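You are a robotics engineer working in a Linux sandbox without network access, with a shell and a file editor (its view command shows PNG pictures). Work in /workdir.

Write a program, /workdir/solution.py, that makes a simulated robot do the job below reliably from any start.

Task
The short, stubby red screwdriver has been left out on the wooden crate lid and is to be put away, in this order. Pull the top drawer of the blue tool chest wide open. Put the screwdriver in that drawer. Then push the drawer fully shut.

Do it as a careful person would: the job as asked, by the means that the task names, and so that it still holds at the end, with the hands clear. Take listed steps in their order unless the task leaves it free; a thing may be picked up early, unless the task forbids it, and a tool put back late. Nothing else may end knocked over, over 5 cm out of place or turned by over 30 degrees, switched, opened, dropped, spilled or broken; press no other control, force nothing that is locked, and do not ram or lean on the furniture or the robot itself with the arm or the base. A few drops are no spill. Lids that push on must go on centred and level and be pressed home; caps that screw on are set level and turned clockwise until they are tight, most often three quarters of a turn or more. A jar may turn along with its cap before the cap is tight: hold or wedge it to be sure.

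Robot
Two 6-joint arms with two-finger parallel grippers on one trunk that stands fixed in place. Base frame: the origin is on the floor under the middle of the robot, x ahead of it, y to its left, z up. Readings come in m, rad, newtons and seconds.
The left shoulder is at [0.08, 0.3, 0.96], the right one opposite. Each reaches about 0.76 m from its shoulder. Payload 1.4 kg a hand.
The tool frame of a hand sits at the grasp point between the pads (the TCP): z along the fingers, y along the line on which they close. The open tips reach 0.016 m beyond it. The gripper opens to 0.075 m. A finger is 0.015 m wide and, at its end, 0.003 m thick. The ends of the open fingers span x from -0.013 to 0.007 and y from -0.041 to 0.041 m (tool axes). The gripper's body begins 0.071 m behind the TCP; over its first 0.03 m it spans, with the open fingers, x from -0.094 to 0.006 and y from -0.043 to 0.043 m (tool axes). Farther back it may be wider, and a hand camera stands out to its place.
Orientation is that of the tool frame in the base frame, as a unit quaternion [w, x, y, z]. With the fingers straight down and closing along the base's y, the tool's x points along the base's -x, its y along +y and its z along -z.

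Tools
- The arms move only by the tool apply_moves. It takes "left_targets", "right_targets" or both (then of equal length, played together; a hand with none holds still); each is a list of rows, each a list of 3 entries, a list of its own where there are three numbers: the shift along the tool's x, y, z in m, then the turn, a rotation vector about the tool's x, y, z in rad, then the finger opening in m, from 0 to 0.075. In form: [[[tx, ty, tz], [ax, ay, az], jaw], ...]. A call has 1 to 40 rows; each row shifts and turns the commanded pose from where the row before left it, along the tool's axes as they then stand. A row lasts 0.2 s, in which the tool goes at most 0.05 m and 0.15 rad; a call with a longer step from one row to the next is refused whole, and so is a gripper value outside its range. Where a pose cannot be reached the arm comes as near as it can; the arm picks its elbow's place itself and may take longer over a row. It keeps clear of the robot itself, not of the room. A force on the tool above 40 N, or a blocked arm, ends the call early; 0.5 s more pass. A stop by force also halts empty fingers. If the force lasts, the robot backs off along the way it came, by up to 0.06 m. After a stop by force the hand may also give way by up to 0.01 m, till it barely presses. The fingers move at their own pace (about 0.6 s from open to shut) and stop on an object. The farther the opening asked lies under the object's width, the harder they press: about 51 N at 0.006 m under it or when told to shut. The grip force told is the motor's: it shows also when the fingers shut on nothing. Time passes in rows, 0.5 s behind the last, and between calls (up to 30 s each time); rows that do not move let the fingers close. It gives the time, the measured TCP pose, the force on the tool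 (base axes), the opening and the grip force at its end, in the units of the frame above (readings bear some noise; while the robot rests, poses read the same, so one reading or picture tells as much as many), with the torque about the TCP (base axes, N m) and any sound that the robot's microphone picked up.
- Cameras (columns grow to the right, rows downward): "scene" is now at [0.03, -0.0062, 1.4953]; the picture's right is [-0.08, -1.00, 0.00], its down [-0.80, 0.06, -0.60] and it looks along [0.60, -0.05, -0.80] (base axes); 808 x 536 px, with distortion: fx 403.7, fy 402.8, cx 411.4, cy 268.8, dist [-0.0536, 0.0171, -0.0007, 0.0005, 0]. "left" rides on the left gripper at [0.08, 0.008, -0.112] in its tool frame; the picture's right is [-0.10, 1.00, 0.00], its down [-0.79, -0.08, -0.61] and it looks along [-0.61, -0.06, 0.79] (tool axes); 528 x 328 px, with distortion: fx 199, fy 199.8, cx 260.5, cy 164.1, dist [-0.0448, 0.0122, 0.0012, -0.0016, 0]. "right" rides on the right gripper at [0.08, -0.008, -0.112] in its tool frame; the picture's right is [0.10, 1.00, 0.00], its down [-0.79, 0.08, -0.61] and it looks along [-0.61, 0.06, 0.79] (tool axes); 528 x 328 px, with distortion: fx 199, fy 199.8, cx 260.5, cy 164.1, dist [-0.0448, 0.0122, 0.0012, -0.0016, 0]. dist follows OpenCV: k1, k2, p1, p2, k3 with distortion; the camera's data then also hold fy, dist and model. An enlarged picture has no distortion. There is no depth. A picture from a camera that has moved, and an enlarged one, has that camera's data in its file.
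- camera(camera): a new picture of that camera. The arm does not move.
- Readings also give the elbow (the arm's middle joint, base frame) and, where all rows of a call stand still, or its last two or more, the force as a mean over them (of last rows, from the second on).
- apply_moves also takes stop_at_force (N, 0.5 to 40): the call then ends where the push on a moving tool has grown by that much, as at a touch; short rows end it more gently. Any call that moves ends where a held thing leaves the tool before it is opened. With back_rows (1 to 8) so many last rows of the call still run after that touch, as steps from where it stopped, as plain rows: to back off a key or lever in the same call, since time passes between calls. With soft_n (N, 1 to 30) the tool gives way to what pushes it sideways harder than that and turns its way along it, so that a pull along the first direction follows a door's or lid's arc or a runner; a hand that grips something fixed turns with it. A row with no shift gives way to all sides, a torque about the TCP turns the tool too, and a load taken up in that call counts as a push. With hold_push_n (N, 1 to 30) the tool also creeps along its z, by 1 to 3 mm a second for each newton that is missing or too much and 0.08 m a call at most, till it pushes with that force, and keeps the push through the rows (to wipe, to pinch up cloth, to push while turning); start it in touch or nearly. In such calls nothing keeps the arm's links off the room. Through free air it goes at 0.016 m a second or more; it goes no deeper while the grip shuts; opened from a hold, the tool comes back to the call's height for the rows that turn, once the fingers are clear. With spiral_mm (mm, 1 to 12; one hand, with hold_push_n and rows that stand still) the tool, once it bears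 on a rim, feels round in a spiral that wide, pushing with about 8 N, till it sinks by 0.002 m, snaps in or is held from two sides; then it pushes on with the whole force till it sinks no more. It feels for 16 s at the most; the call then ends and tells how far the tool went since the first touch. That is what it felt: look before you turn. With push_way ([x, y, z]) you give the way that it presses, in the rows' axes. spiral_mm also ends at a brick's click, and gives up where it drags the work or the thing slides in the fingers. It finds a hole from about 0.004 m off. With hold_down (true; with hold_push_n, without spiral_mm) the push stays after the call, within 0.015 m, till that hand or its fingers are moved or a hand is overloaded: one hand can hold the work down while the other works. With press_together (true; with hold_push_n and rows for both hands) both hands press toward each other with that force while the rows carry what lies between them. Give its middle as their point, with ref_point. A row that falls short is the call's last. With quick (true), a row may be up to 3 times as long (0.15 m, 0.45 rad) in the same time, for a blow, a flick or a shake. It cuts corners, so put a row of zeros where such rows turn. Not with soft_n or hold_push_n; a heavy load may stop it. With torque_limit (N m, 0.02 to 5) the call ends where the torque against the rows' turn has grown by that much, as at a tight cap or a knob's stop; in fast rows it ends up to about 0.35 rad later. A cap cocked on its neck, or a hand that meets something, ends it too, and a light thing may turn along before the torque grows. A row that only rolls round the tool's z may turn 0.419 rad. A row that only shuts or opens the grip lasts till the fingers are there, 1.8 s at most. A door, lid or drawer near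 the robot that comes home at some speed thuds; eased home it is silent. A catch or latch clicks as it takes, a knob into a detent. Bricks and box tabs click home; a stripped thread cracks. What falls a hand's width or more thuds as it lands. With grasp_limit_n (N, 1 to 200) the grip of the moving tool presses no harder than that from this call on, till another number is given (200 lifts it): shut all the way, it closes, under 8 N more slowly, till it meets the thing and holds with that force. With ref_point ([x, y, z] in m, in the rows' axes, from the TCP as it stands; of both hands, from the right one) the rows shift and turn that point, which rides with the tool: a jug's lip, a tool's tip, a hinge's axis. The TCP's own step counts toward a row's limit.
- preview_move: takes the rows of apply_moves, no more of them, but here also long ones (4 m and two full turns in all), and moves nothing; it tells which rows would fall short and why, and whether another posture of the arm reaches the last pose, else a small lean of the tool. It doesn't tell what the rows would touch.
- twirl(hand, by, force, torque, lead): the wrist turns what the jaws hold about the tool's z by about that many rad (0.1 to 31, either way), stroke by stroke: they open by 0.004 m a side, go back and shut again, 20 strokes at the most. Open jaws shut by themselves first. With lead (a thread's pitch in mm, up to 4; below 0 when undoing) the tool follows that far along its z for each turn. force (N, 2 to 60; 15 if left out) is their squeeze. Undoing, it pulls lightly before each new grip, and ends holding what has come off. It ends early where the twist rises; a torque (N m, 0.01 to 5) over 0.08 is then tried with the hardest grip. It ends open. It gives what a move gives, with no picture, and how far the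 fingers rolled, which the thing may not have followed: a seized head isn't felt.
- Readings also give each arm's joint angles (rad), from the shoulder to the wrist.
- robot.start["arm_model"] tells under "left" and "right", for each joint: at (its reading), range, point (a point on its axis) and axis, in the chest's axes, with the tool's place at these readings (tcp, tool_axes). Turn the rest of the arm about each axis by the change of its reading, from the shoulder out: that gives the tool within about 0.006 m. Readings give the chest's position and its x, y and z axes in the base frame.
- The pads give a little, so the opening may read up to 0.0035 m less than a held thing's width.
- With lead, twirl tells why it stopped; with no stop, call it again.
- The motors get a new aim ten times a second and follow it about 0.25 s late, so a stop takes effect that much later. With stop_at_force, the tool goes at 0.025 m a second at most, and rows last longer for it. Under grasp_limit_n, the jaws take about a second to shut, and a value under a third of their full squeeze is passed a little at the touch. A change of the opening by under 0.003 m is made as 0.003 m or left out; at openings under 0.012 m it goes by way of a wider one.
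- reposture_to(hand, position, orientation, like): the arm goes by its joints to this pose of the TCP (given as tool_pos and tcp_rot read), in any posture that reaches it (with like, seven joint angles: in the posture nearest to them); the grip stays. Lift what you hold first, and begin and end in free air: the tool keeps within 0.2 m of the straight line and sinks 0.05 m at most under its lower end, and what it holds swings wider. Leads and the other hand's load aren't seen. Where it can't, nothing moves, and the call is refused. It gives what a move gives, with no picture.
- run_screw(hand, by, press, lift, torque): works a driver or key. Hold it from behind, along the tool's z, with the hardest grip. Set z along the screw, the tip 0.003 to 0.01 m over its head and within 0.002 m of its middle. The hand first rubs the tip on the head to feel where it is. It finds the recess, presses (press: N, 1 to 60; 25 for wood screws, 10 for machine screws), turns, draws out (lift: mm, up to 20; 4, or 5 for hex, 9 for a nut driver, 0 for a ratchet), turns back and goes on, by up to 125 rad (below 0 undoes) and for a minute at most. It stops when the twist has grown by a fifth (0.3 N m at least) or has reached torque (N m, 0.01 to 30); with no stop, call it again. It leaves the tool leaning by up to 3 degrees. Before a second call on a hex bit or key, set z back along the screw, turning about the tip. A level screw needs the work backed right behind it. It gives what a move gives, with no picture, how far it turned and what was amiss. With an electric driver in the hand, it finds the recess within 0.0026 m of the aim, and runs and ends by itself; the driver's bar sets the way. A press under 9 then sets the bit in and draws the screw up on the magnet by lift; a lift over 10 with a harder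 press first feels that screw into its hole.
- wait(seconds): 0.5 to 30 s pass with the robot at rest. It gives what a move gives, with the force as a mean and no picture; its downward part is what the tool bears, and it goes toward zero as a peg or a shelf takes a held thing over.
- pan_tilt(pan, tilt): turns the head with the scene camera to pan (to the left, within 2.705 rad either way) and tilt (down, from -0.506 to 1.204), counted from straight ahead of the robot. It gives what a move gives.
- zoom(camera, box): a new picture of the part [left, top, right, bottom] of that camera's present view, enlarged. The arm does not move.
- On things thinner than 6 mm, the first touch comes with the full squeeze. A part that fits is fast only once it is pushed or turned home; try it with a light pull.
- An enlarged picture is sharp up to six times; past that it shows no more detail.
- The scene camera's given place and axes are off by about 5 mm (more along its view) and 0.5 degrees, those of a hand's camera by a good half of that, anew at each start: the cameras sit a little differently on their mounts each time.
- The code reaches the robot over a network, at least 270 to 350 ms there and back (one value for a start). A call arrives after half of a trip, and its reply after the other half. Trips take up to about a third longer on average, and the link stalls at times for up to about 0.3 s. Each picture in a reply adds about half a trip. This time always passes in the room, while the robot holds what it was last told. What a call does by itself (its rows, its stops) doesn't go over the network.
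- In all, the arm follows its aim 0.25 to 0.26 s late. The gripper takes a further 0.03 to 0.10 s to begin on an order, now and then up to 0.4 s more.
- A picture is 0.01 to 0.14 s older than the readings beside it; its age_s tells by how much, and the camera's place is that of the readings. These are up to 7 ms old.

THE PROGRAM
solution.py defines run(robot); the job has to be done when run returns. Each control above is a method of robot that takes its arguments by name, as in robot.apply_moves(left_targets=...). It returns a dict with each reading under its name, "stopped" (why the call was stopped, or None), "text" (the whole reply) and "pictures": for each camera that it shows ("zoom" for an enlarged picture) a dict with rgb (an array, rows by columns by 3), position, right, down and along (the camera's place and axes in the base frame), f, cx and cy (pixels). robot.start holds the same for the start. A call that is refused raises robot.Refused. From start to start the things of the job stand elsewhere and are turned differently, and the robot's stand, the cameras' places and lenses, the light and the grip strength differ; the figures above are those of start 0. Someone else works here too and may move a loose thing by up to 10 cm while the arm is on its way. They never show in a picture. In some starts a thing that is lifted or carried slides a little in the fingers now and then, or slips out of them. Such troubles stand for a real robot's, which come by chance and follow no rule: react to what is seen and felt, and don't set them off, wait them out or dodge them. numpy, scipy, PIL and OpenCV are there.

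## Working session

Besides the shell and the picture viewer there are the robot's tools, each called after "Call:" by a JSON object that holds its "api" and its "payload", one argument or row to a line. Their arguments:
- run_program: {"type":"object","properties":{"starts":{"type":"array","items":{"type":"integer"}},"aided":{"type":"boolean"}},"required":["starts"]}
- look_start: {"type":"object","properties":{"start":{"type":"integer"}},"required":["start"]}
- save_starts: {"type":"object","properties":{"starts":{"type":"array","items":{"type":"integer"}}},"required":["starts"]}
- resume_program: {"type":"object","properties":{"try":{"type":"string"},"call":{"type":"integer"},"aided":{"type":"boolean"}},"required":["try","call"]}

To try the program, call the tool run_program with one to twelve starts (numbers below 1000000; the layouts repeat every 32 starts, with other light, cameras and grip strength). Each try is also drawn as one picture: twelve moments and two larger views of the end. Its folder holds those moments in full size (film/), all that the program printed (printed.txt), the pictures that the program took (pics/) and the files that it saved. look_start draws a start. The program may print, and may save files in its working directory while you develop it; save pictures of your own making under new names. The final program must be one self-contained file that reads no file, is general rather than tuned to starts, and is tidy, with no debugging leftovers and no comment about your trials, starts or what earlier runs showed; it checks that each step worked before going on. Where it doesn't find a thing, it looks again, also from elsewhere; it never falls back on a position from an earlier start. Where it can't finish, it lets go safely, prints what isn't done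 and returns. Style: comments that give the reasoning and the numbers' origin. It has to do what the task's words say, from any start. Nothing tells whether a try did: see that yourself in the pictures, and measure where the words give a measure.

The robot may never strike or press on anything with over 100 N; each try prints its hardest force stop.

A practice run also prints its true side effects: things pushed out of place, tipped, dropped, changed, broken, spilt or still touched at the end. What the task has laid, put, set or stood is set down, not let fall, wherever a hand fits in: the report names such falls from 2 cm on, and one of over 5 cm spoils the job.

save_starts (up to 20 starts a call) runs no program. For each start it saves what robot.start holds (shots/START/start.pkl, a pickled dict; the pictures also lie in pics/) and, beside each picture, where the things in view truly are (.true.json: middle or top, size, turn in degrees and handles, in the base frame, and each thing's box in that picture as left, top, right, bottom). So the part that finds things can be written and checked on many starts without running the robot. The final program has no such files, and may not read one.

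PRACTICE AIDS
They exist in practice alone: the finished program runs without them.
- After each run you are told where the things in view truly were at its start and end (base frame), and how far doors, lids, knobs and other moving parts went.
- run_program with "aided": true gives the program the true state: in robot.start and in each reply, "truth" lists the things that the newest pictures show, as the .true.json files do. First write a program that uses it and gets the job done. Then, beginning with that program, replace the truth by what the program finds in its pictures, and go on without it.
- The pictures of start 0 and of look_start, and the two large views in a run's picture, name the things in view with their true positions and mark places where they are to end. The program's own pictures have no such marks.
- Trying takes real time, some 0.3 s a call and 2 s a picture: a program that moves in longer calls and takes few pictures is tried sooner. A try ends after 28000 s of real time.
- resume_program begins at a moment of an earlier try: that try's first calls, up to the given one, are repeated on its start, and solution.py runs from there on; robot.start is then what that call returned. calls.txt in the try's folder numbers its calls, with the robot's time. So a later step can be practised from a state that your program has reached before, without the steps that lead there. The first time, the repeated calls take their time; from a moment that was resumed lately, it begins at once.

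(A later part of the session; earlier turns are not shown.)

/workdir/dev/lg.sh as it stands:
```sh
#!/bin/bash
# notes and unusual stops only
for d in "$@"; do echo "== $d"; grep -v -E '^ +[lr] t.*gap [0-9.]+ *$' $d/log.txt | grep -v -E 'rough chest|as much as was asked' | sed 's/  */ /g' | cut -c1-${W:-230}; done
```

```bash
cd /workdir; cat dev/p60_plan.py dev/p65_dbg.py dev/p70_job.py
```

```text
# ---------------------------------------------------------------- planning

def plan_pinch(kinematics, chest):
    """Where along the pull, and with which tool axes, one hand can follow the whole stroke.

    The jaws close upright on the strip. Nearly level fingers and a place near the middle
    are preferred; the arm must stretch for the shut drawer and fold for the open one.
    """
    options = []
    for aside, heading, pitch in product(np.arange(-0.24, 0.25, 0.02), np.radians([0, 10, 20]),
                                         np.radians(np.arange(4, 25, 4))):
        p = chest.pull + aside * chest.left + 0.004 * UP  # pitched tips lie below the TCP
        R = aim(chest.heading + heading, pitch, -np.pi / 2)
        room = min(kinematics.inverse(p - out * chest.inward, R)[1]
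                   for out in np.linspace(-0.012, TRAVEL + 0.015, 6))
        options.append((pitch + 0.4 * heading + 0.6 * abs(aside + 0.05) + 7 * max(0, 0.08 - room), p, R))
    return min(options, key=lambda option: option[0])[1:]


class Grasp:
    """A way to take the lying screwdriver, `along` its axis from the handle's middle.

    The jaws may be `skew` to the axis (shutting turns it straight), and the hand may lean
    and tilt to reach farther. `p` is the TCP once shut, `touch` where the open tips meet
    the lid, and `back` the way out, which keeps the handle between the fingers.
    """

    def __init__(self, thing, flip, skew, lean, tilt, along):
        heading = thing.heading + flip + skew
        self.choice = flip, skew, lean, tilt, along
        self.R = across(heading, lean, tilt)
        self.width = 2 * np.interp(GRIP_AT + along, *np.array(PROFILE)[:, :2].T)
        self.gap = min(WIDE, 0.056 + 0.022 * abs(skew) + 0.012 * abs(tilt))
        self.surface = thing.grip[2] - AXIS_HEIGHT
        normal = turn(level(heading), tilt) @ UP
        self.back = unit(normal - self.R[:, 2])
        p = thing.grip + along * thing.axes[:, 0] - self.R @ PAD
        sunk = self.surface + 0.001 - lowest(finger_tips(self.width), p, self.R)
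        self.p = p + max(sunk, 0) * normal / normal[2]
        self.touch = self.p + (self.surface - lowest(finger_tips(self.gap), self.p, self.R)) * UP
        self.hover = self.touch + HOVER * self.back


def plan_grasp(kinematics, thing, present=None):
    """The plainest grasp within reach, or None; if tool axes are given, one near them.

    Costs are in degrees of tilt, which is what most weakens the hold.
    """
    outline = hand_outline(0.06)
    body = outline[outline[:, 2] < -0.03]
    options = []
    for along in (0, -0.006, 0.012, 0.025, 0.05):  # handle, then collar, then shaft
        for flip, skew, lean, tilt in product((0, 180), range(-30, 31, 15), range(-30, 51, 5),
                                              range(-35, 36, 5)):
            cost = (abs(tilt) + max(abs(tilt) - 25, 0) + 0.3 * abs(lean) + 0.45 * abs(skew)
                    + 700 * abs(along) + flip / 30)
            options.append((cost, np.radians([flip, skew, lean, tilt]), along))
    best, found = np.inf, None
    for cost, angles, along in sorted(options, key=lambda option: option[0]):
        if cost >= best:
            break
        grasp = Grasp(thing, *angles, along)
        room = kinematics.inverse(grasp.touch, grasp.R)[1]
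        if room < 0.01:
            continue
        room = min(room, kinematics.inverse(grasp.hover, grasp.R)[1] + 0.03)
        clear = lowest(body, grasp.touch, grasp.R) - max(grasp.surface, BOARD - 0.01) - 0.01
        cost += 400 * max(0, 0.08 - room) + 1500 * max(0, 0.02 - clear)
        if present is not None:
            cost += 15 * angle_between(present, grasp.R)
        if room > 0.01 and clear > 0 and cost < best:
            best, found = cost, grasp
    return found


class Landing:
    """A tool pose that lays the held screwdriver on a surface, its handle over a place.

    `dip` and `tilt` turn it from the way it rests; it then has `fall` left to settle by.
    """

    def __init__(self, held, place, heading, dip=0.0, tilt=0.0):
        self.R = (turn(UP, heading) @ turn([1, 0, 0], tilt) @ turn([0, 1, 0], REST_DIP + dip)
                  @ held.axes.T)
        self.p = place - self.R @ held.grip
        bearing = np.vstack([held.rings().reshape(-1, 3), finger_tips(RELEASE)])
        rise = place[2] - lowest(bearing, self.p, self.R)
        self.p = self.p + rise * UP
        self.fall = rise - AXIS_HEIGHT
        self.back = unit(0.6 * UP - self.R[:, 2])


def plan_stow(kinematics, held, chest, out):
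    """The landing in the near left corner of the drawer, drawn `out` so far, that keeps
    the hand farthest from the rim. Gives it with that distance less what else is amiss.

    The corner may be at the end of the arm's reach, where only a hand that is tilted
    well over gets to the floor. So all five freedoms are searched.
    """
    corner = chest.pull + (INSIDE_FRONT - out) * chest.inward + INSIDE_HALF_WIDTH * chest.left
    corner[2] = DRAWER_FLOOR
    outline = np.vstack([hand_outline(RELEASE), held.rings()[:, ::4].reshape(-1, 3)])

    def landing(v):
        return Landing(held, corner + 0.1 * (v[0] * chest.inward - v[1] * chest.left), *v[2:])

    def merit(v):
        pose, clear, room = landing(v), np.inf, np.inf
        points = outline @ pose.R.T
        for back in np.linspace(0, ENTRY, 4):  # on the way in as well
            p = pose.p + back * pose.back
            x, y, z = ((points + p - corner) @ chest.axes).T + [[0], [0], [DRAWER_FLOOR]]
            clear = min(clear, np.maximum(z - FRONT_TOP, x).min(), np.maximum(z - SIDE_TOP, -y).min())
            room = min(room, kinematics.inverse(p, pose.R)[1])
        return (min(clear, 0.028) - 0.5 * max(0, 0.06 - room) - 1.5 * max(0, pose.fall - 0.008)
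                - 0.1 * max(0, abs(v[4]) - 0.95) - 0.1 * max(0, abs(v[3]) - 0.35))

    def cost(v):  # among equals, the most upright
        return 0.003 * (v[3]**2 + v[4]**2) - merit(v)

    seeds = sorted((np.array([*place, heading, 0, tilt]) for place, heading, tilt in product(
        [(0.7, 0.7), (1.2, 0.5), (0.6, 1.3)], np.radians(np.arange(0, 360, 30)),
        (-0.8, -0.4, 0, 0.4, 0.8))), key=cost)
    best = min((descend(cost, v, 0.2) for v in seeds[:12]), key=lambda result: result.fun).x
    return landing(best), merit(best)


LOG = []  # DBG
def note(*a):  # DBG
    LOG.append(" ".join(np.array2string(np.asarray(x), precision=4, suppress_small=True, max_line_width=200) if isinstance(x, (np.ndarray, tuple, list)) else (f"{x:.4f}" if isinstance(x, float) else str(x)) for x in a))  # DBG
    open("log.txt", "a").write(LOG[-1] + "\n")  # DBG
def trace(arm, goal, reply):  # DBG
    note("   ", arm.hand[0], "t%.0f" % reply["t"], "p", arm.p, "lag", np.round((goal - arm.p) * 1000, 1), "F", arm.force, "gap", arm.gap, (reply["stopped"] or "")[:150], "REACH " + reply["text"][reply["text"].index("out of reach"):][:200] if "out of reach" in reply["text"] else "", "SOUND " + str(reply.get("sound")) if reply.get("sound") else "")  # DBG
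def keep(name, pic, thing=None):  # DBG
    im = pic["rgb"].copy()  # DBG
    if thing is not None:  # DBG
        for ring in project(pic, thing.rings()):  # DBG
            cv2.polylines(im, [np.round(ring).astype(np.int32)], True, (0, 255, 0))  # DBG
    cv2.imwrite(f"v{len(LOG):03d}_{name}.png", im[:, :, ::-1])  # DBG
    import pickle  # DBG
    pickle.dump(pic, open(f"v{len(LOG):03d}_{name}.pkl", "wb"))  # DBG


# ---------------------------------------------------------------- the job

class Unfinished(Exception):
    """A step can't be done; the message says why."""


class Job:
    """The right hand works the drawer and holds it while the left one fetches."""

    def __init__(self, robot):
        self.robot = robot
        self.left, self.right = Arm(robot, "left"), Arm(robot, "right")
        self.chest = None
        self.shut_at = None  # the right TCP on the pull of the shut drawer
        self.sag = 0.0  # how far the outstretched left hand truly hangs below its readings
        self.to_do = ["open the drawer", "put the screwdriver in", "shut the drawer"]

    # ---- looking

    def picture(self, camera, pan=None, tilt=None):
        if pan is not None:
            self.robot.pan_tilt(pan=pan, tilt=tilt)
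        return self.robot.camera(camera=camera)["pictures"][camera]

    def enlarged(self, camera, pic, place, radius):
        """A new picture of what lies within a radius of a place that `pic` shows."""
        size = np.array(pic["rgb"].shape[1::-1])
        across_view = 2 * radius * pic["f"] / max((place - pic["position"]) @ pic["along"], 0.05)
        half = size / 2 * np.clip(across_view / size[1], 1 / 6, 1)  # sharp up to six times
        middle = np.clip(project(pic, place), half, size - half)
        box = np.r_[middle - half, middle + half].round().astype(int).tolist()
        return self.robot.zoom(camera=camera, box=box)["pictures"]["zoom"]

    def park(self, arm, heading, floor):
        """Fold an arm in, toward a heading and low enough for the head to see past it."""
        shoulder = np.array([*arm.kinematics.base[:2], 0.95])
        arm.travel(shoulder + 0.34 * level(heading), aim(heading, np.radians(45)), floor)

    def see_chest(self, pan, tilt):
        pic = self.picture("scene", pan, tilt)
        rough = spot_chest(pic)
        note("rough chest", rough and rough.pull)  # DBG
        return rough and measure_chest(self.enlarged("scene", pic, rough.pull, 0.27), rough)

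    def find_chest(self):
        for parked, pan, tilt in ((0, -0.3, 0.7), (-0.3, -0.5, 0.6), (-0.3, 0.1, 0.6)):
            self.park(self.right, parked, OVER_LID)
            chest = self.see_chest(pan, tilt)
            note("chest", chest and chest.pull, chest and chest.heading)  # DBG
            if chest and abs(chest.pull[2] - PULL_HEIGHT) < 0.035:
                self.chest_view = parked, pan, tilt, chest.pull.copy()
                chest.pull[2] = PULL_HEIGHT
                self.chest = chest
                return
        raise Unfinished("the tool chest's top drawer was not found")

    def find_screwdriver(self):
        """The screwdriver on the lid as the head sees it, with the left arm out of the way."""
        lid = self.left.kinematics.base * [1, 1, 0] + (PANEL + AXIS_HEIGHT) * UP
        for parked, pan, tilt in ((1.05, 0.55, 0.85), (-0.1, 0.8, 0.85), (1.3, 0.3, 1.0)):
            self.park(self.left, parked, OVER_RIM if parked < 0 else OVER_LID)
            pic = self.picture("scene", pan, tilt)
            for spot in red_spots(pic, lid, 0.85)[:5]:  # a little more than the arm's reach
                close = self.enlarged("scene", pic, spot, 0.09)
                thing = fit_screwdriver(close, spot, [lying(a) for a in ALL_WAYS])
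                keep("scene", close, thing)  # DBG
                note("scene", spot, thing and thing.grip, thing and np.degrees(thing.heading))  # DBG
                if thing:
                    return thing
        raise Unfinished("the screwdriver was not found on the lid")

    def see_close(self, expected, radius):
        """The screwdriver near its expected pose as the left hand's camera sees it, or None.

        Here its size in the picture gives the range, so this pose is relative to the hand
        and free of the errors in the arm's readings.
        """
        close = self.enlarged("left", self.picture("left"), expected.grip, 0.05 + radius)
        attitudes = [turn(UP, a) @ expected.axes for a in (0, -0.4, 0.4)]
        thing = fit_screwdriver(close, expected.grip, attitudes, free=True)
        keep("hand", close, thing)  # DBG
        note("hand sees", thing and thing.grip, thing and (thing.grip - expected.grip) * 1000, thing and np.degrees([thing.heading, np.arcsin(thing.axes[2, 0])]), thing and Match(close, thing.grip, 300).quality(thing))  # DBG
        return thing if thing and np.linalg.norm(thing.grip - expected.grip) < radius else None

    # ---- the drawer

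    def drawn_out(self):
        return (self.shut_at - self.right.p) @ self.chest.inward

    def has_pull(self):
        return 0.018 < self.right.gap < 0.036  # the strip is 26 mm high

    def pinch_pull(self, out):
        """Take the pull of the drawer that stands about this far out."""
        arm, inward = self.right, self.chest.inward
        p, R = plan_pinch(arm.kinematics, self.chest)
        note("pinch", p, R[:, 2])  # DBG
        face = p + (FACE_BEHIND - 0.02 - out) * inward  # the tips reach 2 cm past the TCP
        arm.set_jaws(0.06)
        arm.travel(face - 0.08 * inward, R, 0)
        arm.play([(face - 0.04 * inward, R)], step=0.01)
        arm.step_to(face - 0.025 * inward)
        arm.feel_along(inward, face)
        arm.shift(-0.004 * inward)  # so that the tips don't scrape the paint
        arm.set_jaws(0)
        note("pinched", arm.p, arm.gap)  # DBG
        return self.has_pull()

    def let_go_of_pull(self):
        self.right.set_jaws(0.06)
        self.right.shift(-min(0.07, TRAVEL + 0.035 - self.drawn_out()) * self.chest.inward, step=0.01)

    def slide_drawer(self, out):
        """Move the pinched drawer to its stop, which is about this far out."""
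        arm = self.right
        way = self.chest.inward * np.sign(self.drawn_out() - out)
        stop = self.shut_at - out * self.chest.inward
        for short in (0.05, 0.015):  # the runners take 5 to 15 N
            if self.has_pull() and (stop - arm.p) @ way > short:
                arm.shift(((stop - arm.p) @ way - short) * way, step=0.015)
        if self.has_pull():
            arm.feel_along(way, stop)
        note("drawer", self.drawn_out(), arm.gap)  # DBG

    def open_drawer(self):
        out = 0
        for _ in range(4):
            if self.pinch_pull(out):
                if self.shut_at is None:
                    self.shut_at = self.right.p
                self.slide_drawer(TRAVEL)
                if self.has_pull() and self.drawn_out() > TRAVEL - 0.02:
                    self.right.shift(0.004 * self.chest.inward)  # ease off the stop
                    return
                out = self.drawn_out() - 0.02
            self.right.set_jaws(0.06)
            self.right.shift(-0.03 * self.chest.inward, step=0.01)
            if self.shut_at is None:
                self.find_chest()
        raise Unfinished("the drawer could not be pulled open")

    def shut_drawer(self):
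        parked, pan, tilt, first_seen = self.chest_view
        for _ in range(3):
            if self.has_pull() or self.pinch_pull(max(self.drawn_out(), 0) if self.right.jaw == 0 else 0):
                self.slide_drawer(0)
            felt_shut = self.has_pull() and self.drawn_out() < 0.006
            self.let_go_of_pull()
            self.park(self.right, parked, 0)
            seen = self.see_chest(pan, tilt)
            note("shut check", felt_shut, seen and (seen.pull - first_seen) * 1000)  # DBG
            if felt_shut:
                return
        raise Unfinished("the drawer could not be pushed fully shut")

    # ---- the screwdriver

    def hover_over(self, thing):
        """Bring the open hand over the screwdriver and see it from there. Gives it with
        the grasp, or None if it isn't where it was expected."""
        arm = self.left
        grasp = plan_grasp(arm.kinematics, thing)
        for _ in range(3):
            if grasp is None:
                return None
            note("grasp", np.degrees(grasp.choice[:4]), grasp.choice[4], grasp.touch)  # DBG
            arm.jaw = grasp.gap
            far = np.linalg.norm(grasp.hover - arm.p) > 0.08
            arm.travel(grasp.hover, grasp.R, OVER_LID if far else BOARD + 0.01)
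            thing = self.see_close(thing, 0.05)
            grasp = thing and plan_grasp(arm.kinematics, thing, arm.R)
            if (grasp and np.linalg.norm(grasp.hover - arm.p) < 0.035
                    and angle_between(grasp.R, arm.R) < 0.3):
                return thing, grasp
        return None

    def pick_up(self, thing, grasp):
        """Lower the open fingers round the handle till they touch the lid, shut them and
        lift. True if the screwdriver came along."""
        arm = self.left
        note("grasp", np.degrees(grasp.choice[:4]), grasp.choice[4], grasp.touch)  # DBG
        arm.jaw = grasp.gap
        above = grasp.touch + 0.010 * grasp.back
        arm.play([(grasp.hover, grasp.R), (above + 0.025 * grasp.back, grasp.R)], step=0.01)
        for back in (0.012, 0):
            arm.step_to(above + back * grasp.back)
        touched = arm.feel_down(grasp.touch)
        note("touch", touched, (arm.p - grasp.touch) * 1000)  # DBG
        self.sag = np.clip(grasp.surface + arm.p[2] - grasp.touch[2] - PANEL, 0, 0.02)
        seen = self.see_close(thing, 0.02)
        if touched and seen:
            raise_by = grasp.p[2] - grasp.touch[2]
            if raise_by > 0.002:  # tilted fingers rather follow the lid down as they shut
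                arm.rise(raise_by)
            arm.set_jaws(0)
            note("shut on", arm.gap, grasp.width)  # DBG
        if abs(arm.gap - grasp.width) > 0.008 or arm.gap < 0.002:
            arm.set_jaws(grasp.gap)
            arm.play([(grasp.hover, grasp.R)], step=0.01)
            return None
        expected = seen.relative_to(arm.p, arm.R)
        arm.play([(grasp.touch + 0.05 * grasp.back, grasp.R)], step=0.01)
        return self.see_in_hand(expected)

    def holding(self):
        return self.left.jaw == 0 and self.left.gap > 0.002

    def see_in_hand(self, expected):
        """The screwdriver's pose in the tool frame, or None if the fingers are empty."""
        arm = self.left
        if not self.holding():
            return None
        seen = self.see_close(expected.carried_to(arm.p, arm.R), 0.02)
        held = (seen.relative_to(arm.p, arm.R) if seen else expected).between_pads()
        note("held", held.grip, held.axes[:, 0])  # DBG
        arm.load = held.rings().reshape(-1, 3)
        return held

    def stow(self, held):
        """Carry the screwdriver over and lay it in the drawer. False if it got lost."""
        arm = self.left
        for _ in range(3):
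            landing, merit = plan_stow(arm.kinematics, held, self.chest, self.drawn_out())
            note("stow", merit, landing.p, landing.R[:, 2], "fall", landing.fall)  # DBG
            if merit < -0.015:
                raise Unfinished("the drawer's floor is out of reach")
            landing.p += self.sag * UP
            entry = landing.p + ENTRY * landing.back
            arm.travel(entry, landing.R, OVER_RIM)
            before, held = held, self.see_in_hand(held)
            if held is None:
                return False
            if np.abs(held.rings() - before.rings()).max() < 0.012:
                break  # else it has slid in the fingers, and the plan with it
        above = landing.p + 0.010 * UP
        arm.play([(above + 0.05 * landing.back, landing.R)], step=0.01)
        for back in (0.03, 0.015, 0):
            arm.step_to(above + back * landing.back)
        touched = arm.feel_down(landing.p)
        note("floor", touched, (arm.p - landing.p) * 1000)  # DBG
        keep("down", self.picture("left"))  # DBG
        arm.shift(3 * CREEP * UP)
        arm.set_jaws(arm.gap + RELEASE - 0.033)
        arm.load = np.zeros((0, 3))
        arm.play([(above, landing.R), (entry, landing.R)], step=0.01)
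        keep("out", self.picture("left"))  # DBG
        return True

    def lies_in_drawer(self):
        """Whether the head sees the screwdriver on the open drawer's floor."""
        chest = self.chest
        self.park(self.left, 0.5, OVER_RIM)
        middle = chest.pull + (0.2 - self.drawn_out()) * chest.inward
        middle[2] = DRAWER_FLOOR + AXIS_HEIGHT
        pic = self.picture("scene", np.arctan2(middle[1], middle[0]) / 2, 0.9)
        pic = self.enlarged("scene", pic, middle, 0.22)
        keep("drawer", pic)  # DBG
        for spot in red_spots(pic, middle, 0.4):
            x, y, _ = (spot - middle) @ chest.axes
            note("in drawer", spot)  # DBG
            if abs(x) < 0.18 and abs(y) < INSIDE_HALF_WIDTH + 0.01:
                return True
        return False

    def put_in(self):
        for _ in range(6):
            found = self.hover_over(self.find_screwdriver())
            held = found and self.pick_up(*found)
            if held:
                self.stow(held)
                self.left.load = np.zeros((0, 3))
                if self.lies_in_drawer():
                    return
        raise Unfinished("the screwdriver could not be picked up and carried over")

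    def work(self):
        self.park(self.left, 1.05, OVER_LID)
        self.find_chest()
        for step in (self.open_drawer, self.put_in, self.shut_drawer):
            step()
            self.to_do.pop(0)


def run(robot):
    job = Job(robot)
    try:
        job.work()
    except (Unfinished, robot.Refused) as trouble:
        print(f"Not done: {', '.join(job.to_do)} ({trouble}).")
    else:
        print("The screwdriver is in the top drawer, and the drawer is shut.")
```

```bash
cd /workdir; dev/lg.sh runs/012_start{7,9,12,5}
```

```text
== runs/012_start7
chest [ 0.7549 -0.2145 0.9208] -0.0011
pinch [ 0.755 -0.0945 0.916 ] [ 0.9976 -0.0011 -0.0698]
pinched [ 0.7554 -0.0906 0.9203] 0.0245
drawer 0.3775 0.0241
scene [0.6303 0.4976 0.8165] [0.6395 0.5166 0.8165] -113.0331
grasp [180. 0. 40. -5.] 0 [0.6368 0.5112 0.8194]
hand sees [0.6403 0.5207 0.834 ] [ 0.7669 4.058 17.4958] [-111.8498 -9.9503] 0.6764
grasp [180. 0. 45. -5.] 0 [0.6376 0.5149 0.8364]
touch True [ 0.3889 -2.6008 -1.9449]
hand sees [0.6325 0.5238 0.831 ] [-7.7492 3.0799 -3.042 ] [-111.5769 -10.6765] 0.7231
shut on 0.0381 0.0330
hand sees [0.6245 0.4956 0.8629] [ 8.5904 -7.1091 1.0533] [-125.9653 -9.7074] 0.7039
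held [-0.0017 -0. 0.0049] [ 0.8305 0. -0.557 ]
stow 0.0280 [ 0.5636 -0.0518 0.8787] [ 0.544 -0.2316 -0.8065] fall 0.0069
 l t94 p [0.5653 0.0698 0.9718] lag [-55.1 -98.8 60.8] F [10.2 -5.9 1.9] gap 0.0340 stopped in row 25 (left hand): the force on the tool passed its limit at 40 N (the readings are from after the stop); the commanded pose is now th
hand sees None None None None
held [-0.0017 -0. 0.0049] [ 0.8305 0. -0.557 ]
floor True [-0.5346 -0.1876 1.811 ]
 l t119 p [ 0.5153 -0.0217 1.0092] lag [-5.1 -7.3 23.4] F [ 4.2 -3.1 1.1] gap 0.0445 stopped in row 19 (left hand): the force on the tool passed its limit at 40 N (the readings are from after the stop); the commanded pose is now t
in drawer [ 0.576 -0.0071 0.8685]
drawer 0.0007 0.0240
shut check True [ 0.0307 0.0114 -0.2617]
== runs/012_start9
chest [ 0.8026 -0.2226 0.9196] -0.0057
pinch [ 0.8024 -0.2626 0.916 ] [ 0.9781 -0.0056 -0.2079]
pinched [ 0.8065 -0.2602 0.9165] 0.0278
drawer 0.3759 0.0274
scene [0.6811 0.5172 0.8165] [0.7002 0.5017 0.8165] 136.1937
grasp [180. 30. 45. 15.] 0 [0.6936 0.5018 0.8256]
hand sees [0.6878 0.5009 0.8108] [-12.3592 -0.7899 -5.6514] [135.0124 -4.2139] 0.7350
grasp [180. 30. 45. 10.] 0 [0.6815 0.5019 0.8169]
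touch True [-3.0814 0.3232 1.77 ]
hand sees [0.6867 0.5008 0.8136] [-1.0973 -0.1418 2.7063] [136.3091 -4.2667] 0.6693
shut on 0.0411 0.0330
scene [0.6819 0.5149 0.8165] [0.7009 0.4998 0.8165] 137.3439
grasp [180. 30. 45. 15.] 0 [0.6944 0.4999 0.8256]
hand sees [0.6868 0.4999 0.8109] [-14.0917 0.0308 -5.6278] [137.0071 -2.4822] 0.7380
grasp [180. 30. 45. 5.] 0 [0.6805 0.501 0.8138]
touch True [-4.0088 0.3036 1.9768]
hand sees [0.6875 0.4982 0.8138] [ 0.7224 -1.634 2.9188] [137.1722 -4.2872] 0.6719
shut on 0.0462 0.0330
scene [0.6833 0.5112 0.8165] [0.703 0.496 0.8165] 137.6906
grasp [180. 30. 45. 15.] 0 [0.6964 0.496 0.8256]
hand sees [0.6892 0.4954 0.8105] [-13.7946 -0.6289 -5.9774] [136.5178 -3.6232] 0.7463
grasp [180. 30. 45. 5.] 0 [0.6829 0.4966 0.8135]
touch True [-4.7122 -1.2936 2.0264]
hand sees [0.6899 0.4943 0.8135] [ 0.6897 -1.0692 2.9611] [137.4629 -3.6872] 0.6740
shut on 0.0455 0.0330
scene [0.6827 0.5043 0.8165] [0.7031 0.49 0.8165] 138.7638
grasp [180. 30. 45. 10.] 0 [0.6967 0.4906 0.8226]
hand sees [0.689 0.4909 0.8112] [-14.0249 0.9036 -5.2657] [138.0066 -3.1112] 0.7441
grasp [180. 30. 45. 5.] 0 [0.6827 0.4919 0.8142]
touch True [-4.038 0.6752 1.8147]
hand sees [0.6905 0.4878 0.8135] [ 1.5098 -3.1493 2.2574] [136.49 -4.686] 0.6694
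shut on 0.0462 0.0330
scene [0.6839 0.502 0.8165] [0.7031 0.4875 0.8165] 139.2075
grasp [180. 30. 45. 10.] 0 [0.6967 0.488 0.8226]
hand sees [0.6907 0.4873 0.8107] [-12.4366 -0.2485 -5.7788] [138.1176 -3.2344] 0.7418
grasp [180. 30. 45. 5.] 0 [0.6844 0.4883 0.8137]
touch True [-2.1861 1.714 1.7278]
hand sees [0.6894 0.4863 0.8136] [-1.2319 -1.016 2.9231] [138.3402 -4.0212] 0.6538
shut on 0.0392 0.0330
hand sees [0.6652 0.4822 0.8433] [-1.3045 1.5378 0.9813] [145.1088 -5.0349] 0.6577
held [-0.0023 0. 0.0038] [ 0.8011 0. -0.5985]
stow 0.0235 [ 0.5992 -0.0703 0.8806] [ 0.6061 -0.3025 -0.7356] fall 0.0102
hand sees [0.4938 0.0003 1.0224] [-44.4242 44.7476 23.6603] [33.4792 6.9141] 0.4633
held [-0.0023 0. 0.0038] [ 0.8011 0. -0.5985]
 l t258 p [ 0.5968 -0.0689 0.8759] lag [6.5 0.2 9.6] F [-3.3 2.3 0.3] gap 0.0392 stopped in row 1 (left hand): the force on the tool passed its limit at 40 N (the readings are from after the stop); the commanded pose is now the me
floor True [-0.5745 1.314 -4.733 ]
in drawer [ 0.5999 -0.0454 0.8685]
drawer 0.0003 0.0270
shut check True [ 0.0519 0.0146 -0.0376]
== runs/012_start12
chest [ 0.7833 -0.3608 0.9029] -0.0218
pinch [ 0.7794 -0.5408 0.916 ] [ 0.99 -0.0216 -0.1392]
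 r t39 p [ 0.8005 -0.5437 0.9178] lag [ 5.9 0. -6.6] F [-2.5 0.5 0.1] gap 0.0599 REACH out of reach, approached as far as the arm can: row 1 (row 1: the arm is stretched; short by 0.003 m and 0.0 rad)
right joints allow a turn about the tool's z of: [0.175, -0.349]
chest position: [0.0, 
pinched [ 0.7967 -0.5428 0.9168] 0.0252
drawer 0.3794 0.0248
scene [0.6348 0.3303 0.8165] [0.636 0.3384 0.8165] 69.1916
grasp [ 0. 0. 35. -5.] 0 [0.6337 0.3333 0.8198]
hand sees [0.6356 0.2624 0.8115] [ -0.3927 -76.0327 -5.0394] [70.6889 -7.8298] 0.5677
scene [0.6053 0.2365 0.8165] [0.6074 0.2452 0.8165] 67.0175
grasp [ 0. 0. 5. -10.] 0 [0.6053 0.2433 0.8219]
hand sees [0.6288 0.262 0.8109] [21.3664 16.8247 -5.5635] [70.2117 -8.9157] 0.7817
grasp [ 0. 0. 5. -15.] 0 [0.6262 0.2602 0.8189]
touch True [-2.5208 0.6105 5.5483]
hand sees [0.63 0.2627 0.8142] [1.2738 0.6989 3.2254] [70.816 -9.5301] 0.7863
shut on 0.0340 0.0330
hand sees [0.6111 0.2624 0.8436] [-1.59 0.2963 0.7122] [ 66.5927 -11.6688] 0.7923
held [-0.0032 -0. 0.0078] [-0.9618 -0. 0.2738]
stow 0.0173 [ 0.5816 -0.0937 0.8816] [ 0.6686 -0.2139 -0.7122] fall 0.0080
 l t111 p [0.6176 0.257 0.9871] lag [-103.4 -329.1 26.7] F [0. 0.5 1.3] gap 0.0000 stopped in row 6 (left hand): the held thing left the tool; the commanded pose is now the measured one 
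scene [0.5992 0.2137 0.8165] [0.6178 0.2246 0.8165] -145.2782
grasp [180. 0. 25. 0.] 0 [0.6139 0.2219 0.8175]
hand sees [0.6386 0.2412 0.8101] [20.7385 16.6153 -6.3748] [-142.0383 -3.7395] 0.7737
grasp [180. 0. 30. 0.] 0 [0.6344 0.238 0.811 ]
touch True [-2.3479 -1.0858 3.7184]
hand sees [0.6397 0.2428 0.8122] [1.1286 1.625 2.0336] [-142.0921 -3.1492] 0.7280
shut on 0.0348 0.0330
hand sees [0.6261 0.2316 0.8139] [ -0.8776 -7.384 -21.2222] [-145.5103 5.5342] 0.8049
held [-0.0055 -0. 0.0102] [ 0.8897 0. -0.4566]
stow 0.0109 [ 0.5782 -0.1278 0.8813] [ 0.4818 -0.4777 -0.7346] fall 0.0066
 l t160 p [0.623 0.2336 0.8555] lag [ -93.1 -313.5 159.5] F [ 0.6 -0.5 1.1] gap 0.0000 stopped in row 1 (left hand): the held thing left the tool; the commanded pose is now the measured one 
scene [0.5895 0.2086 0.8165] [0.6087 0.2201 0.8165] -146.2205
grasp [180. 0. 25. 0.] 0 [0.6047 0.2174 0.8175]
hand sees [0.6239 0.2332 0.8114] [15.2533 13.1348 -5.1308] [-145.3079 6.4667] 0.7703
grasp [180. 0. 30. 0.] 0 [0.6196 0.2303 0.8122]
touch True [3.0657 1.0499 1.7744]
hand sees [0.6262 0.2351 0.8121] [2.2238 1.8358 0.7514] [-145.4603 6.1229] 0.7138
shut on 0.0344 0.0330
hand sees [0.614 0.2288 0.8386] [-0.1682 0.0743 1.3674] [-144.684 7.6704] 0.7204
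held [-0.0053 -0. 0.0101] [ 0.806 -0. -0.5919]
stow 0.0072 [ 0.5493 -0.123 0.8798] [ 0.453 -0.4327 -0.7795] fall 0.0054
hand sees [ 0.4935 -0.0662 1.0284] [-14.7783 19.8891 21.9229] [ 72.811 -20.3199] 0.7633
held [-0.0053 -0. 0.0101] [ 0.806 -0. -0.5919]
floor True [ 5.7173 -4.6033 6.7091]
in drawer [ 0.5371 -0.1115 0.8685]
 r t269 p [ 0.7953 -0.5461 0.9168] lag [-8.4 2.7 1. ] F [-7. 2.3 -0.9] gap 0.0248 stopped in row 1 (right hand): the force on the tool passed its limit at 40 N (the readings are from after the stop); the commanded pose is now the 
 r t271 p [ 0.7974 -0.5431 0.9162] lag [ 2.5 -0.6 -0.3] F [-10.9 3.2 0.7] gap 0.0248 stopped in row 1 (right hand): the force on the tool passed its limit at 47 N (the readings are from after the stop); the commanded pose is now t
drawer -0.0007 0.0248
shut check True [-1.3169 0.0743 0.6006]
== runs/012_start5
chest [ 0.7996 -0.2615 0.9128] -0.0080
pinch [ 0.7995 -0.2815 0.916 ] [ 0.9781 -0.0079 -0.2079]
pinched [ 0.8068 -0.2798 0.9232] 0.0277
drawer 0.3757 0.0274
scene [0.6285 0.4907 0.8165] [0.6469 0.5026 0.8165] -146.1244
grasp [180. 0. 35. 0.] 0 [0.6422 0.4995 0.8171]
hand sees [0.6952 0.4197 0.8098] [ 48.279 -82.989 -6.7297] [-163.7941 -5.2192] 0.7466
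scene [0.6742 0.4178 0.8165] [0.6965 0.4251 0.8165] -162.1742
grasp [180. 0. 40. 0.] 0 [0.6908 0.4233 0.8168]
hand sees [0.6969 0.4228 0.8121] [ 0.3505 -2.3206 -4.4059] [-163.757 -5.3987] 0.7620
grasp [180. 0. 40. 0.] 0 [0.6911 0.4211 0.8124]
touch True [-0.0676 -0.8095 -0.5504]
hand sees [0.6991 0.4244 0.8143] [2.2898 1.5817 2.1734] [-163.8727 -6.2591] 0.7148
shut on 0.0353 0.0330
hand sees [0.6842 0.4163 0.8443] [ 1.4487 -2.7357 1.5084] [-167.9423 -6.1589] 0.7013
held [-0.0096 -0. 0.0071] [ 0.8453 0. -0.5343]
stow 0.0188 [ 0.5792 -0.0342 0.8793] [ 0.4873 -0.2741 -0.8291] fall 0.0076
hand sees None None None None
held [-0.0096 -0. 0.0071] [ 0.8453 0. -0.5343]
floor True [ 2.7839 -1.9026 -4.2501]
in drawer [ 0.5784 -0.0131 0.8685]
drawer 0.0002 0.0274
shut check True [ 1.2827 -0.8915 -1.1598]
```

```bash
cd /workdir; ls runs/012_start7 runs/012_start7/film; cat dev/vs.py; sed -n '/stow/,/in drawer/p' runs/012_start7/log.txt | sed 's/  */ /g' | cut -c1-330
```

```text
runs/012_start7:
calls.txt
film
film.png
log.txt
pics
printed.txt
solution.py
v032_scene.pkl
v032_scene.png
v035_hand.pkl
v035_hand.png
v049_hand.pkl
v049_hand.png
v053_hand.pkl
v053_hand.png
v057_hand.pkl
v057_hand.png
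v071_down.pkl
v071_down.png
v074_out.pkl
v074_out.png
v075_drawer.pkl
v075_drawer.png

runs/012_start7/film:
00_0s.png
01_11s.png
02_31s.png
03_47s.png
04_55s.png
05_75s.png
06_85s.png
07_107s.png
08_119s.png
09_130s.png
10_154s.png
11_157s.png
import sys,glob,cv2,numpy as np
fs=[]
for a in sys.argv[3:]: fs+=sorted(glob.glob(a))
cols,w=int(sys.argv[1]),int(sys.argv[2]);ims=[]
for f in fs:
    i=cv2.imread(f);i=cv2.resize(i,(w,int(w*328/528)),interpolation=cv2.INTER_AREA)
    cv2.putText(i,f.split('/')[-2].split('start')[-1]+' '+f.split('/')[-1][:-4],(3,14),0,0.5,(0,255,255),1);ims.append(i)
h=ims[0].shape[0];W=np.zeros((h*((len(ims)+cols-1)//cols),w*cols,3),np.uint8)
for k,i in enumerate(ims):W[(k//cols)*h:(k//cols+1)*h,(k%cols)*w:(k%cols+1)*w]=i
cv2.imwrite('/workdir/pics/a.png',W)
stow 0.0280 [ 0.5636 -0.0518 0.8787] [ 0.544 -0.2316 -0.8065] fall 0.0069
 l t94 p [0.5653 0.0698 0.9718] lag [-55.1 -98.8 60.8] F [10.2 -5.9 1.9] gap 0.0340 stopped in row 25 (left hand): the force on the tool passed its limit at 40 N (the readings are from after the stop); the commanded pose is now the me 
hand sees None None None None
held [-0.0017 -0. 0.0049] [ 0.8305 0. -0.557 ]
 l t99 p [ 0.5511 -0.0388 0.9716] lag [ -5.3 -5.4 -21.2] F [-4.8 3.7 -1.4] gap 0.0340 
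 l t101 p [ 0.5561 -0.0484 0.9266] lag [ -8.5 -4.3 -15.9] F [ 2.9 -3.4 1. ] gap 0.0335 
 l t102 p [ 0.557 -0.0501 0.9199] lag [ -7.2 -3.7 -17.7] F [-2.2 2.7 -0.6] gap 0.0335 
 l t103 p [ 0.5618 -0.0506 0.9067] lag [ -5.3 -4.9 -20.1] F [-8.8 7.5 -3.1] gap 0.0335 
 l t104 p [ 0.5637 -0.0532 0.9072] lag [ -7.2 -2.3 -23.6] F [ 2. -3.1 1.4] gap 0.0335 
 l t106 p [ 0.5643 -0.0535 0.9049] lag [ -7.8 -2. -24.3] F [ 0.9 -0.5 1.5] gap 0.0335 
 l t107 p [ 0.5636 -0.0528 0.897 ] lag [ -7.1 -2.7 -19.4] F [ 7.2 -6.7 1.9] gap 0.0335 
 l t108 p [ 0.5635 -0.053 0.8967] lag [ -7. -2.5 -22.1] F [ 5.3 -5. 1.3] gap 0.0335 
 l t109 p [ 0.5631 -0.0524 0.8966] lag [ -6.6 -3.1 -25. ] F [ 5.6 -6. 3.7] gap 0.0335 
 l t110 p [ 0.5629 -0.0522 0.8965] lag [ -6.4 -3.3 -27.9] F [ 9.9 -9.4 4.1] gap 0.0335 
 l t111 p [ 0.5631 -0.052 0.8961] lag [ -6.6 -3.5 -30.5] F [ 6.1 -5.8 5. ] gap 0.0335 
floor True [-0.5346 -0.1876 1.811 ]
 l t113 p [ 0.564 -0.0519 0.9003] lag [ -7.5 -3.6 -25.7] F [-12.6 10.1 -2.4] gap 0.0335 
 l t115 p [ 0.5646 -0.053 0.8993] lag [ -8.1 -2.5 -24.7] F [-7.2 6.3 -2.3] gap 0.0445 
 l t119 p [ 0.5153 -0.0217 1.0092] lag [-5.1 -7.3 23.4] F [ 4.2 -3.1 1.1] gap 0.0445 stopped in row 19 (left hand): the force on the tool passed its limit at 40 N (the readings are from after the stop); the commanded pose is now the me 
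 l t127 p [0.3618 0.4589 0.9462] lag [-3.6 4.2 3.8] F [ 2.8 -0.2 1. ] gap 0.0445 
in drawer [ 0.576 -0.0071 0.8685]
```

```bash
cd /workdir; python3 dev/vs.py 3 600 'runs/012_start7/film/0[6-9]*.png' 'runs/012_start7/v05[37]*.png' 'runs/012_start7/v07[14]*.png'; cat runs/012_start7/calls.txt | sed -n '60,100p' | cut -c1-200
```

```text
60 103.4 s apply_moves
61 104.5 s apply_moves
62 105.7 s apply_moves
63 106.7 s apply_moves
64 107.8 s apply_moves
65 108.9 s apply_moves
66 110.0 s apply_moves
67 111.1 s apply_moves
68 111.5 s camera
69 112.8 s apply_moves
70 114.7 s apply_moves
71 119.3 s apply_moves
72 119.6 s camera
73 127.2 s apply_moves
74 129.1 s pan_tilt
75 129.5 s camera
76 130.1 s zoom
77 135.6 s apply_moves
78 137.1 s apply_moves
79 138.2 s apply_moves
80 139.3 s apply_moves
81 140.5 s apply_moves
82 142.1 s apply_moves
83 143.4 s apply_moves
84 145.3 s apply_moves
85 147.8 s apply_moves
86 154.1 s apply_moves
87 155.6 s pan_tilt
88 156.0 s camera
89 157.0 s zoom
```

View /workdir/pics/a.png

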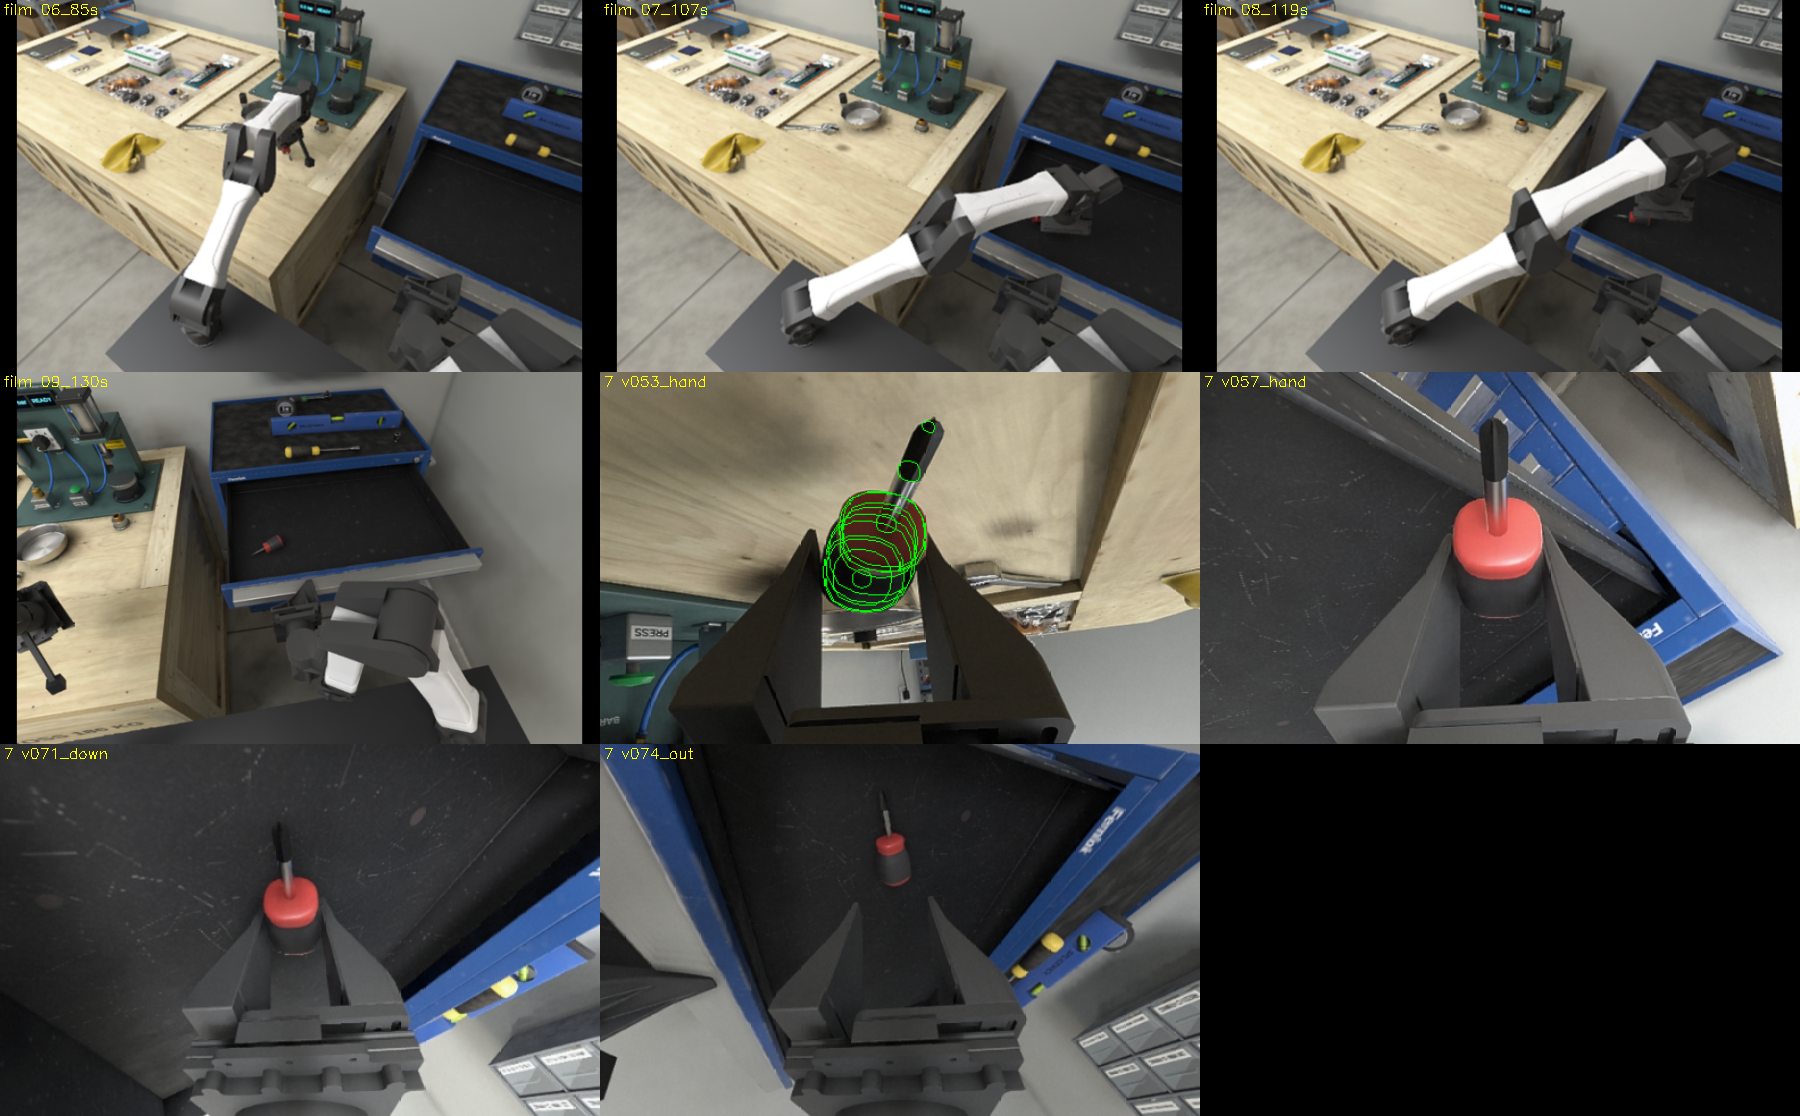

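```bash
cd /workdir; cat dev/env.py; for s in 7 9 12 5 2 3 6 8 10 11; do echo == $s; grep -n -A4 '^stow' runs/012_start$s/log.txt | grep -E 'hand sees' | cut -c1-150; done; ls runs/012_start{9,12,5}/v*hand.png
```

```text
import glob,pickle,json,sys,os,time
for f in sorted(glob.glob('/workdir/dev/p[0-9]*.py')): exec(open(f).read())
np.set_printoptions(precision=4,suppress=True,linewidth=200)
def data(s,run='009'): return pickle.load(open(f'/workdir/runs/{run}_start{s}/data.pkl','rb'))
def load(f):
    f=f.replace('.png','').replace('.json','')
    c=json.load(open(f+'.json'));c['rgb']=cv2.imread(f+'.png')[:,:,::-1].copy()
    for k in('position','right','down','along'):c[k]=np.array(c[k])
    return c
def sheet(ims,cols,w,out='/workdir/pics/a.png'):
    ims=[cv2.resize(i if i.ndim==3 else np.dstack([i]*3),(w,int(i.shape[0]*w/i.shape[1])),interpolation=cv2.INTER_AREA) for i in ims]
    h=max(i.shape[0] for i in ims);W=np.zeros((h*((len(ims)+cols-1)//cols),w*cols,3),np.uint8)
    for k,i in enumerate(ims):W[(k//cols)*h:(k//cols)*h+i.shape[0],(k%cols)*w:(k%cols+1)*w]=i
    cv2.imwrite(out,W[:,:,::-1])
S9=[1,2,3,4,5,9,16,18,23,24]
def over(pic,th,size=300):
    m=Match(pic,th.grip,size);L=m.draw(th)
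    im=cv2.warpAffine(pic['rgb'],np.c_[np.eye(2)*m.scale,-m.corner*m.scale],(size,size))
    im[cv2.Canny(L*60,20,40)>0]=(0,255,0);return im,m.quality(th)
== 7
58-hand sees None None None None
== 9
144-hand sees [0.4938 0.0003 1.0224] [-44.4242  44.7476  23.6603] [33.4792  6.9141] 0.4633
== 12
133-hand sees [ 0.4935 -0.0662  1.0284] [-14.7783  19.8891  21.9229] [ 72.811  -20.3199] 0.7633
== 5
68-hand sees None None None None
== 2
65-hand sees [0.546  0.009  1.0143] [-3.2961  5.4232  1.8262] [-105.0808    4.0964] 0.8140
== 3
70-hand sees None None None None
== 6
59-hand sees [ 0.531  -0.0608  1.0007] [-1.7353  6.8241  3.6271] [-87.7155   2.8286] 0.8576
== 8
68-hand sees [0.4609 0.0224 1.0606] [-29.1531  54.6117  58.3086] [ 41.5146 -32.5764] 0.4125
== 10
60-hand sees [0.5366 0.0126 1.0134] [-0.9814  4.6325  3.6592] [-81.6592 -11.0449] 0.7572
== 11
69-hand sees [0.5299 0.0218 1.0214] [0.7808 7.502  3.4933] [-75.4721 -29.2329] 0.8998
runs/012_start12/v043_hand.png
runs/012_start12/v048_hand.png
runs/012_start12/v058_hand.png
runs/012_start12/v062_hand.png
runs/012_start12/v071_hand.png
runs/012_start12/v082_hand.png
runs/012_start12/v090_hand.png
runs/012_start12/v099_hand.png
runs/012_start12/v114_hand.png
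runs/012_start12/v126_hand.png
runs/012_start12/v130_hand.png
runs/012_start5/v037_hand.png
runs/012_start5/v042_hand.png
runs/012_start5/v055_hand.png
runs/012_start5/v063_hand.png
runs/012_start5/v067_hand.png
runs/012_start9/v035_hand.png
runs/012_start9/v048_hand.png
runs/012_start9/v057_hand.png
runs/012_start9/v070_hand.png
runs/012_start9/v079_hand.png
runs/012_start9/v091_hand.png
runs/012_start9/v100_hand.png
runs/012_start9/v112_hand.png
runs/012_start9/v121_hand.png
runs/012_start9/v134_hand.png
runs/012_start9/v138_hand.png
runs/012_start9/v143_hand.png
```

```bash
cd /workdir; ls runs/012_start{3,8}/v*hand.png; python3 dev/vs.py 3 600 runs/012_start12/v130_hand.png runs/012_start5/v067_hand.png runs/012_start9/v143_hand.png runs/012_start9/v138_hand.png $(ls runs/012_start3/v*hand.png | tail -1) $(ls runs/012_start8/v*hand.png | tail -1) runs/012_start9/v134_hand.png runs/012_start12/v099_hand.png runs/012_start12/v126_hand.png
```

```text
runs/012_start3/v044_hand.png
runs/012_start3/v057_hand.png
runs/012_start3/v065_hand.png
runs/012_start3/v069_hand.png
runs/012_start8/v042_hand.png
runs/012_start8/v054_hand.png
runs/012_start8/v063_hand.png
runs/012_start8/v067_hand.png
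```

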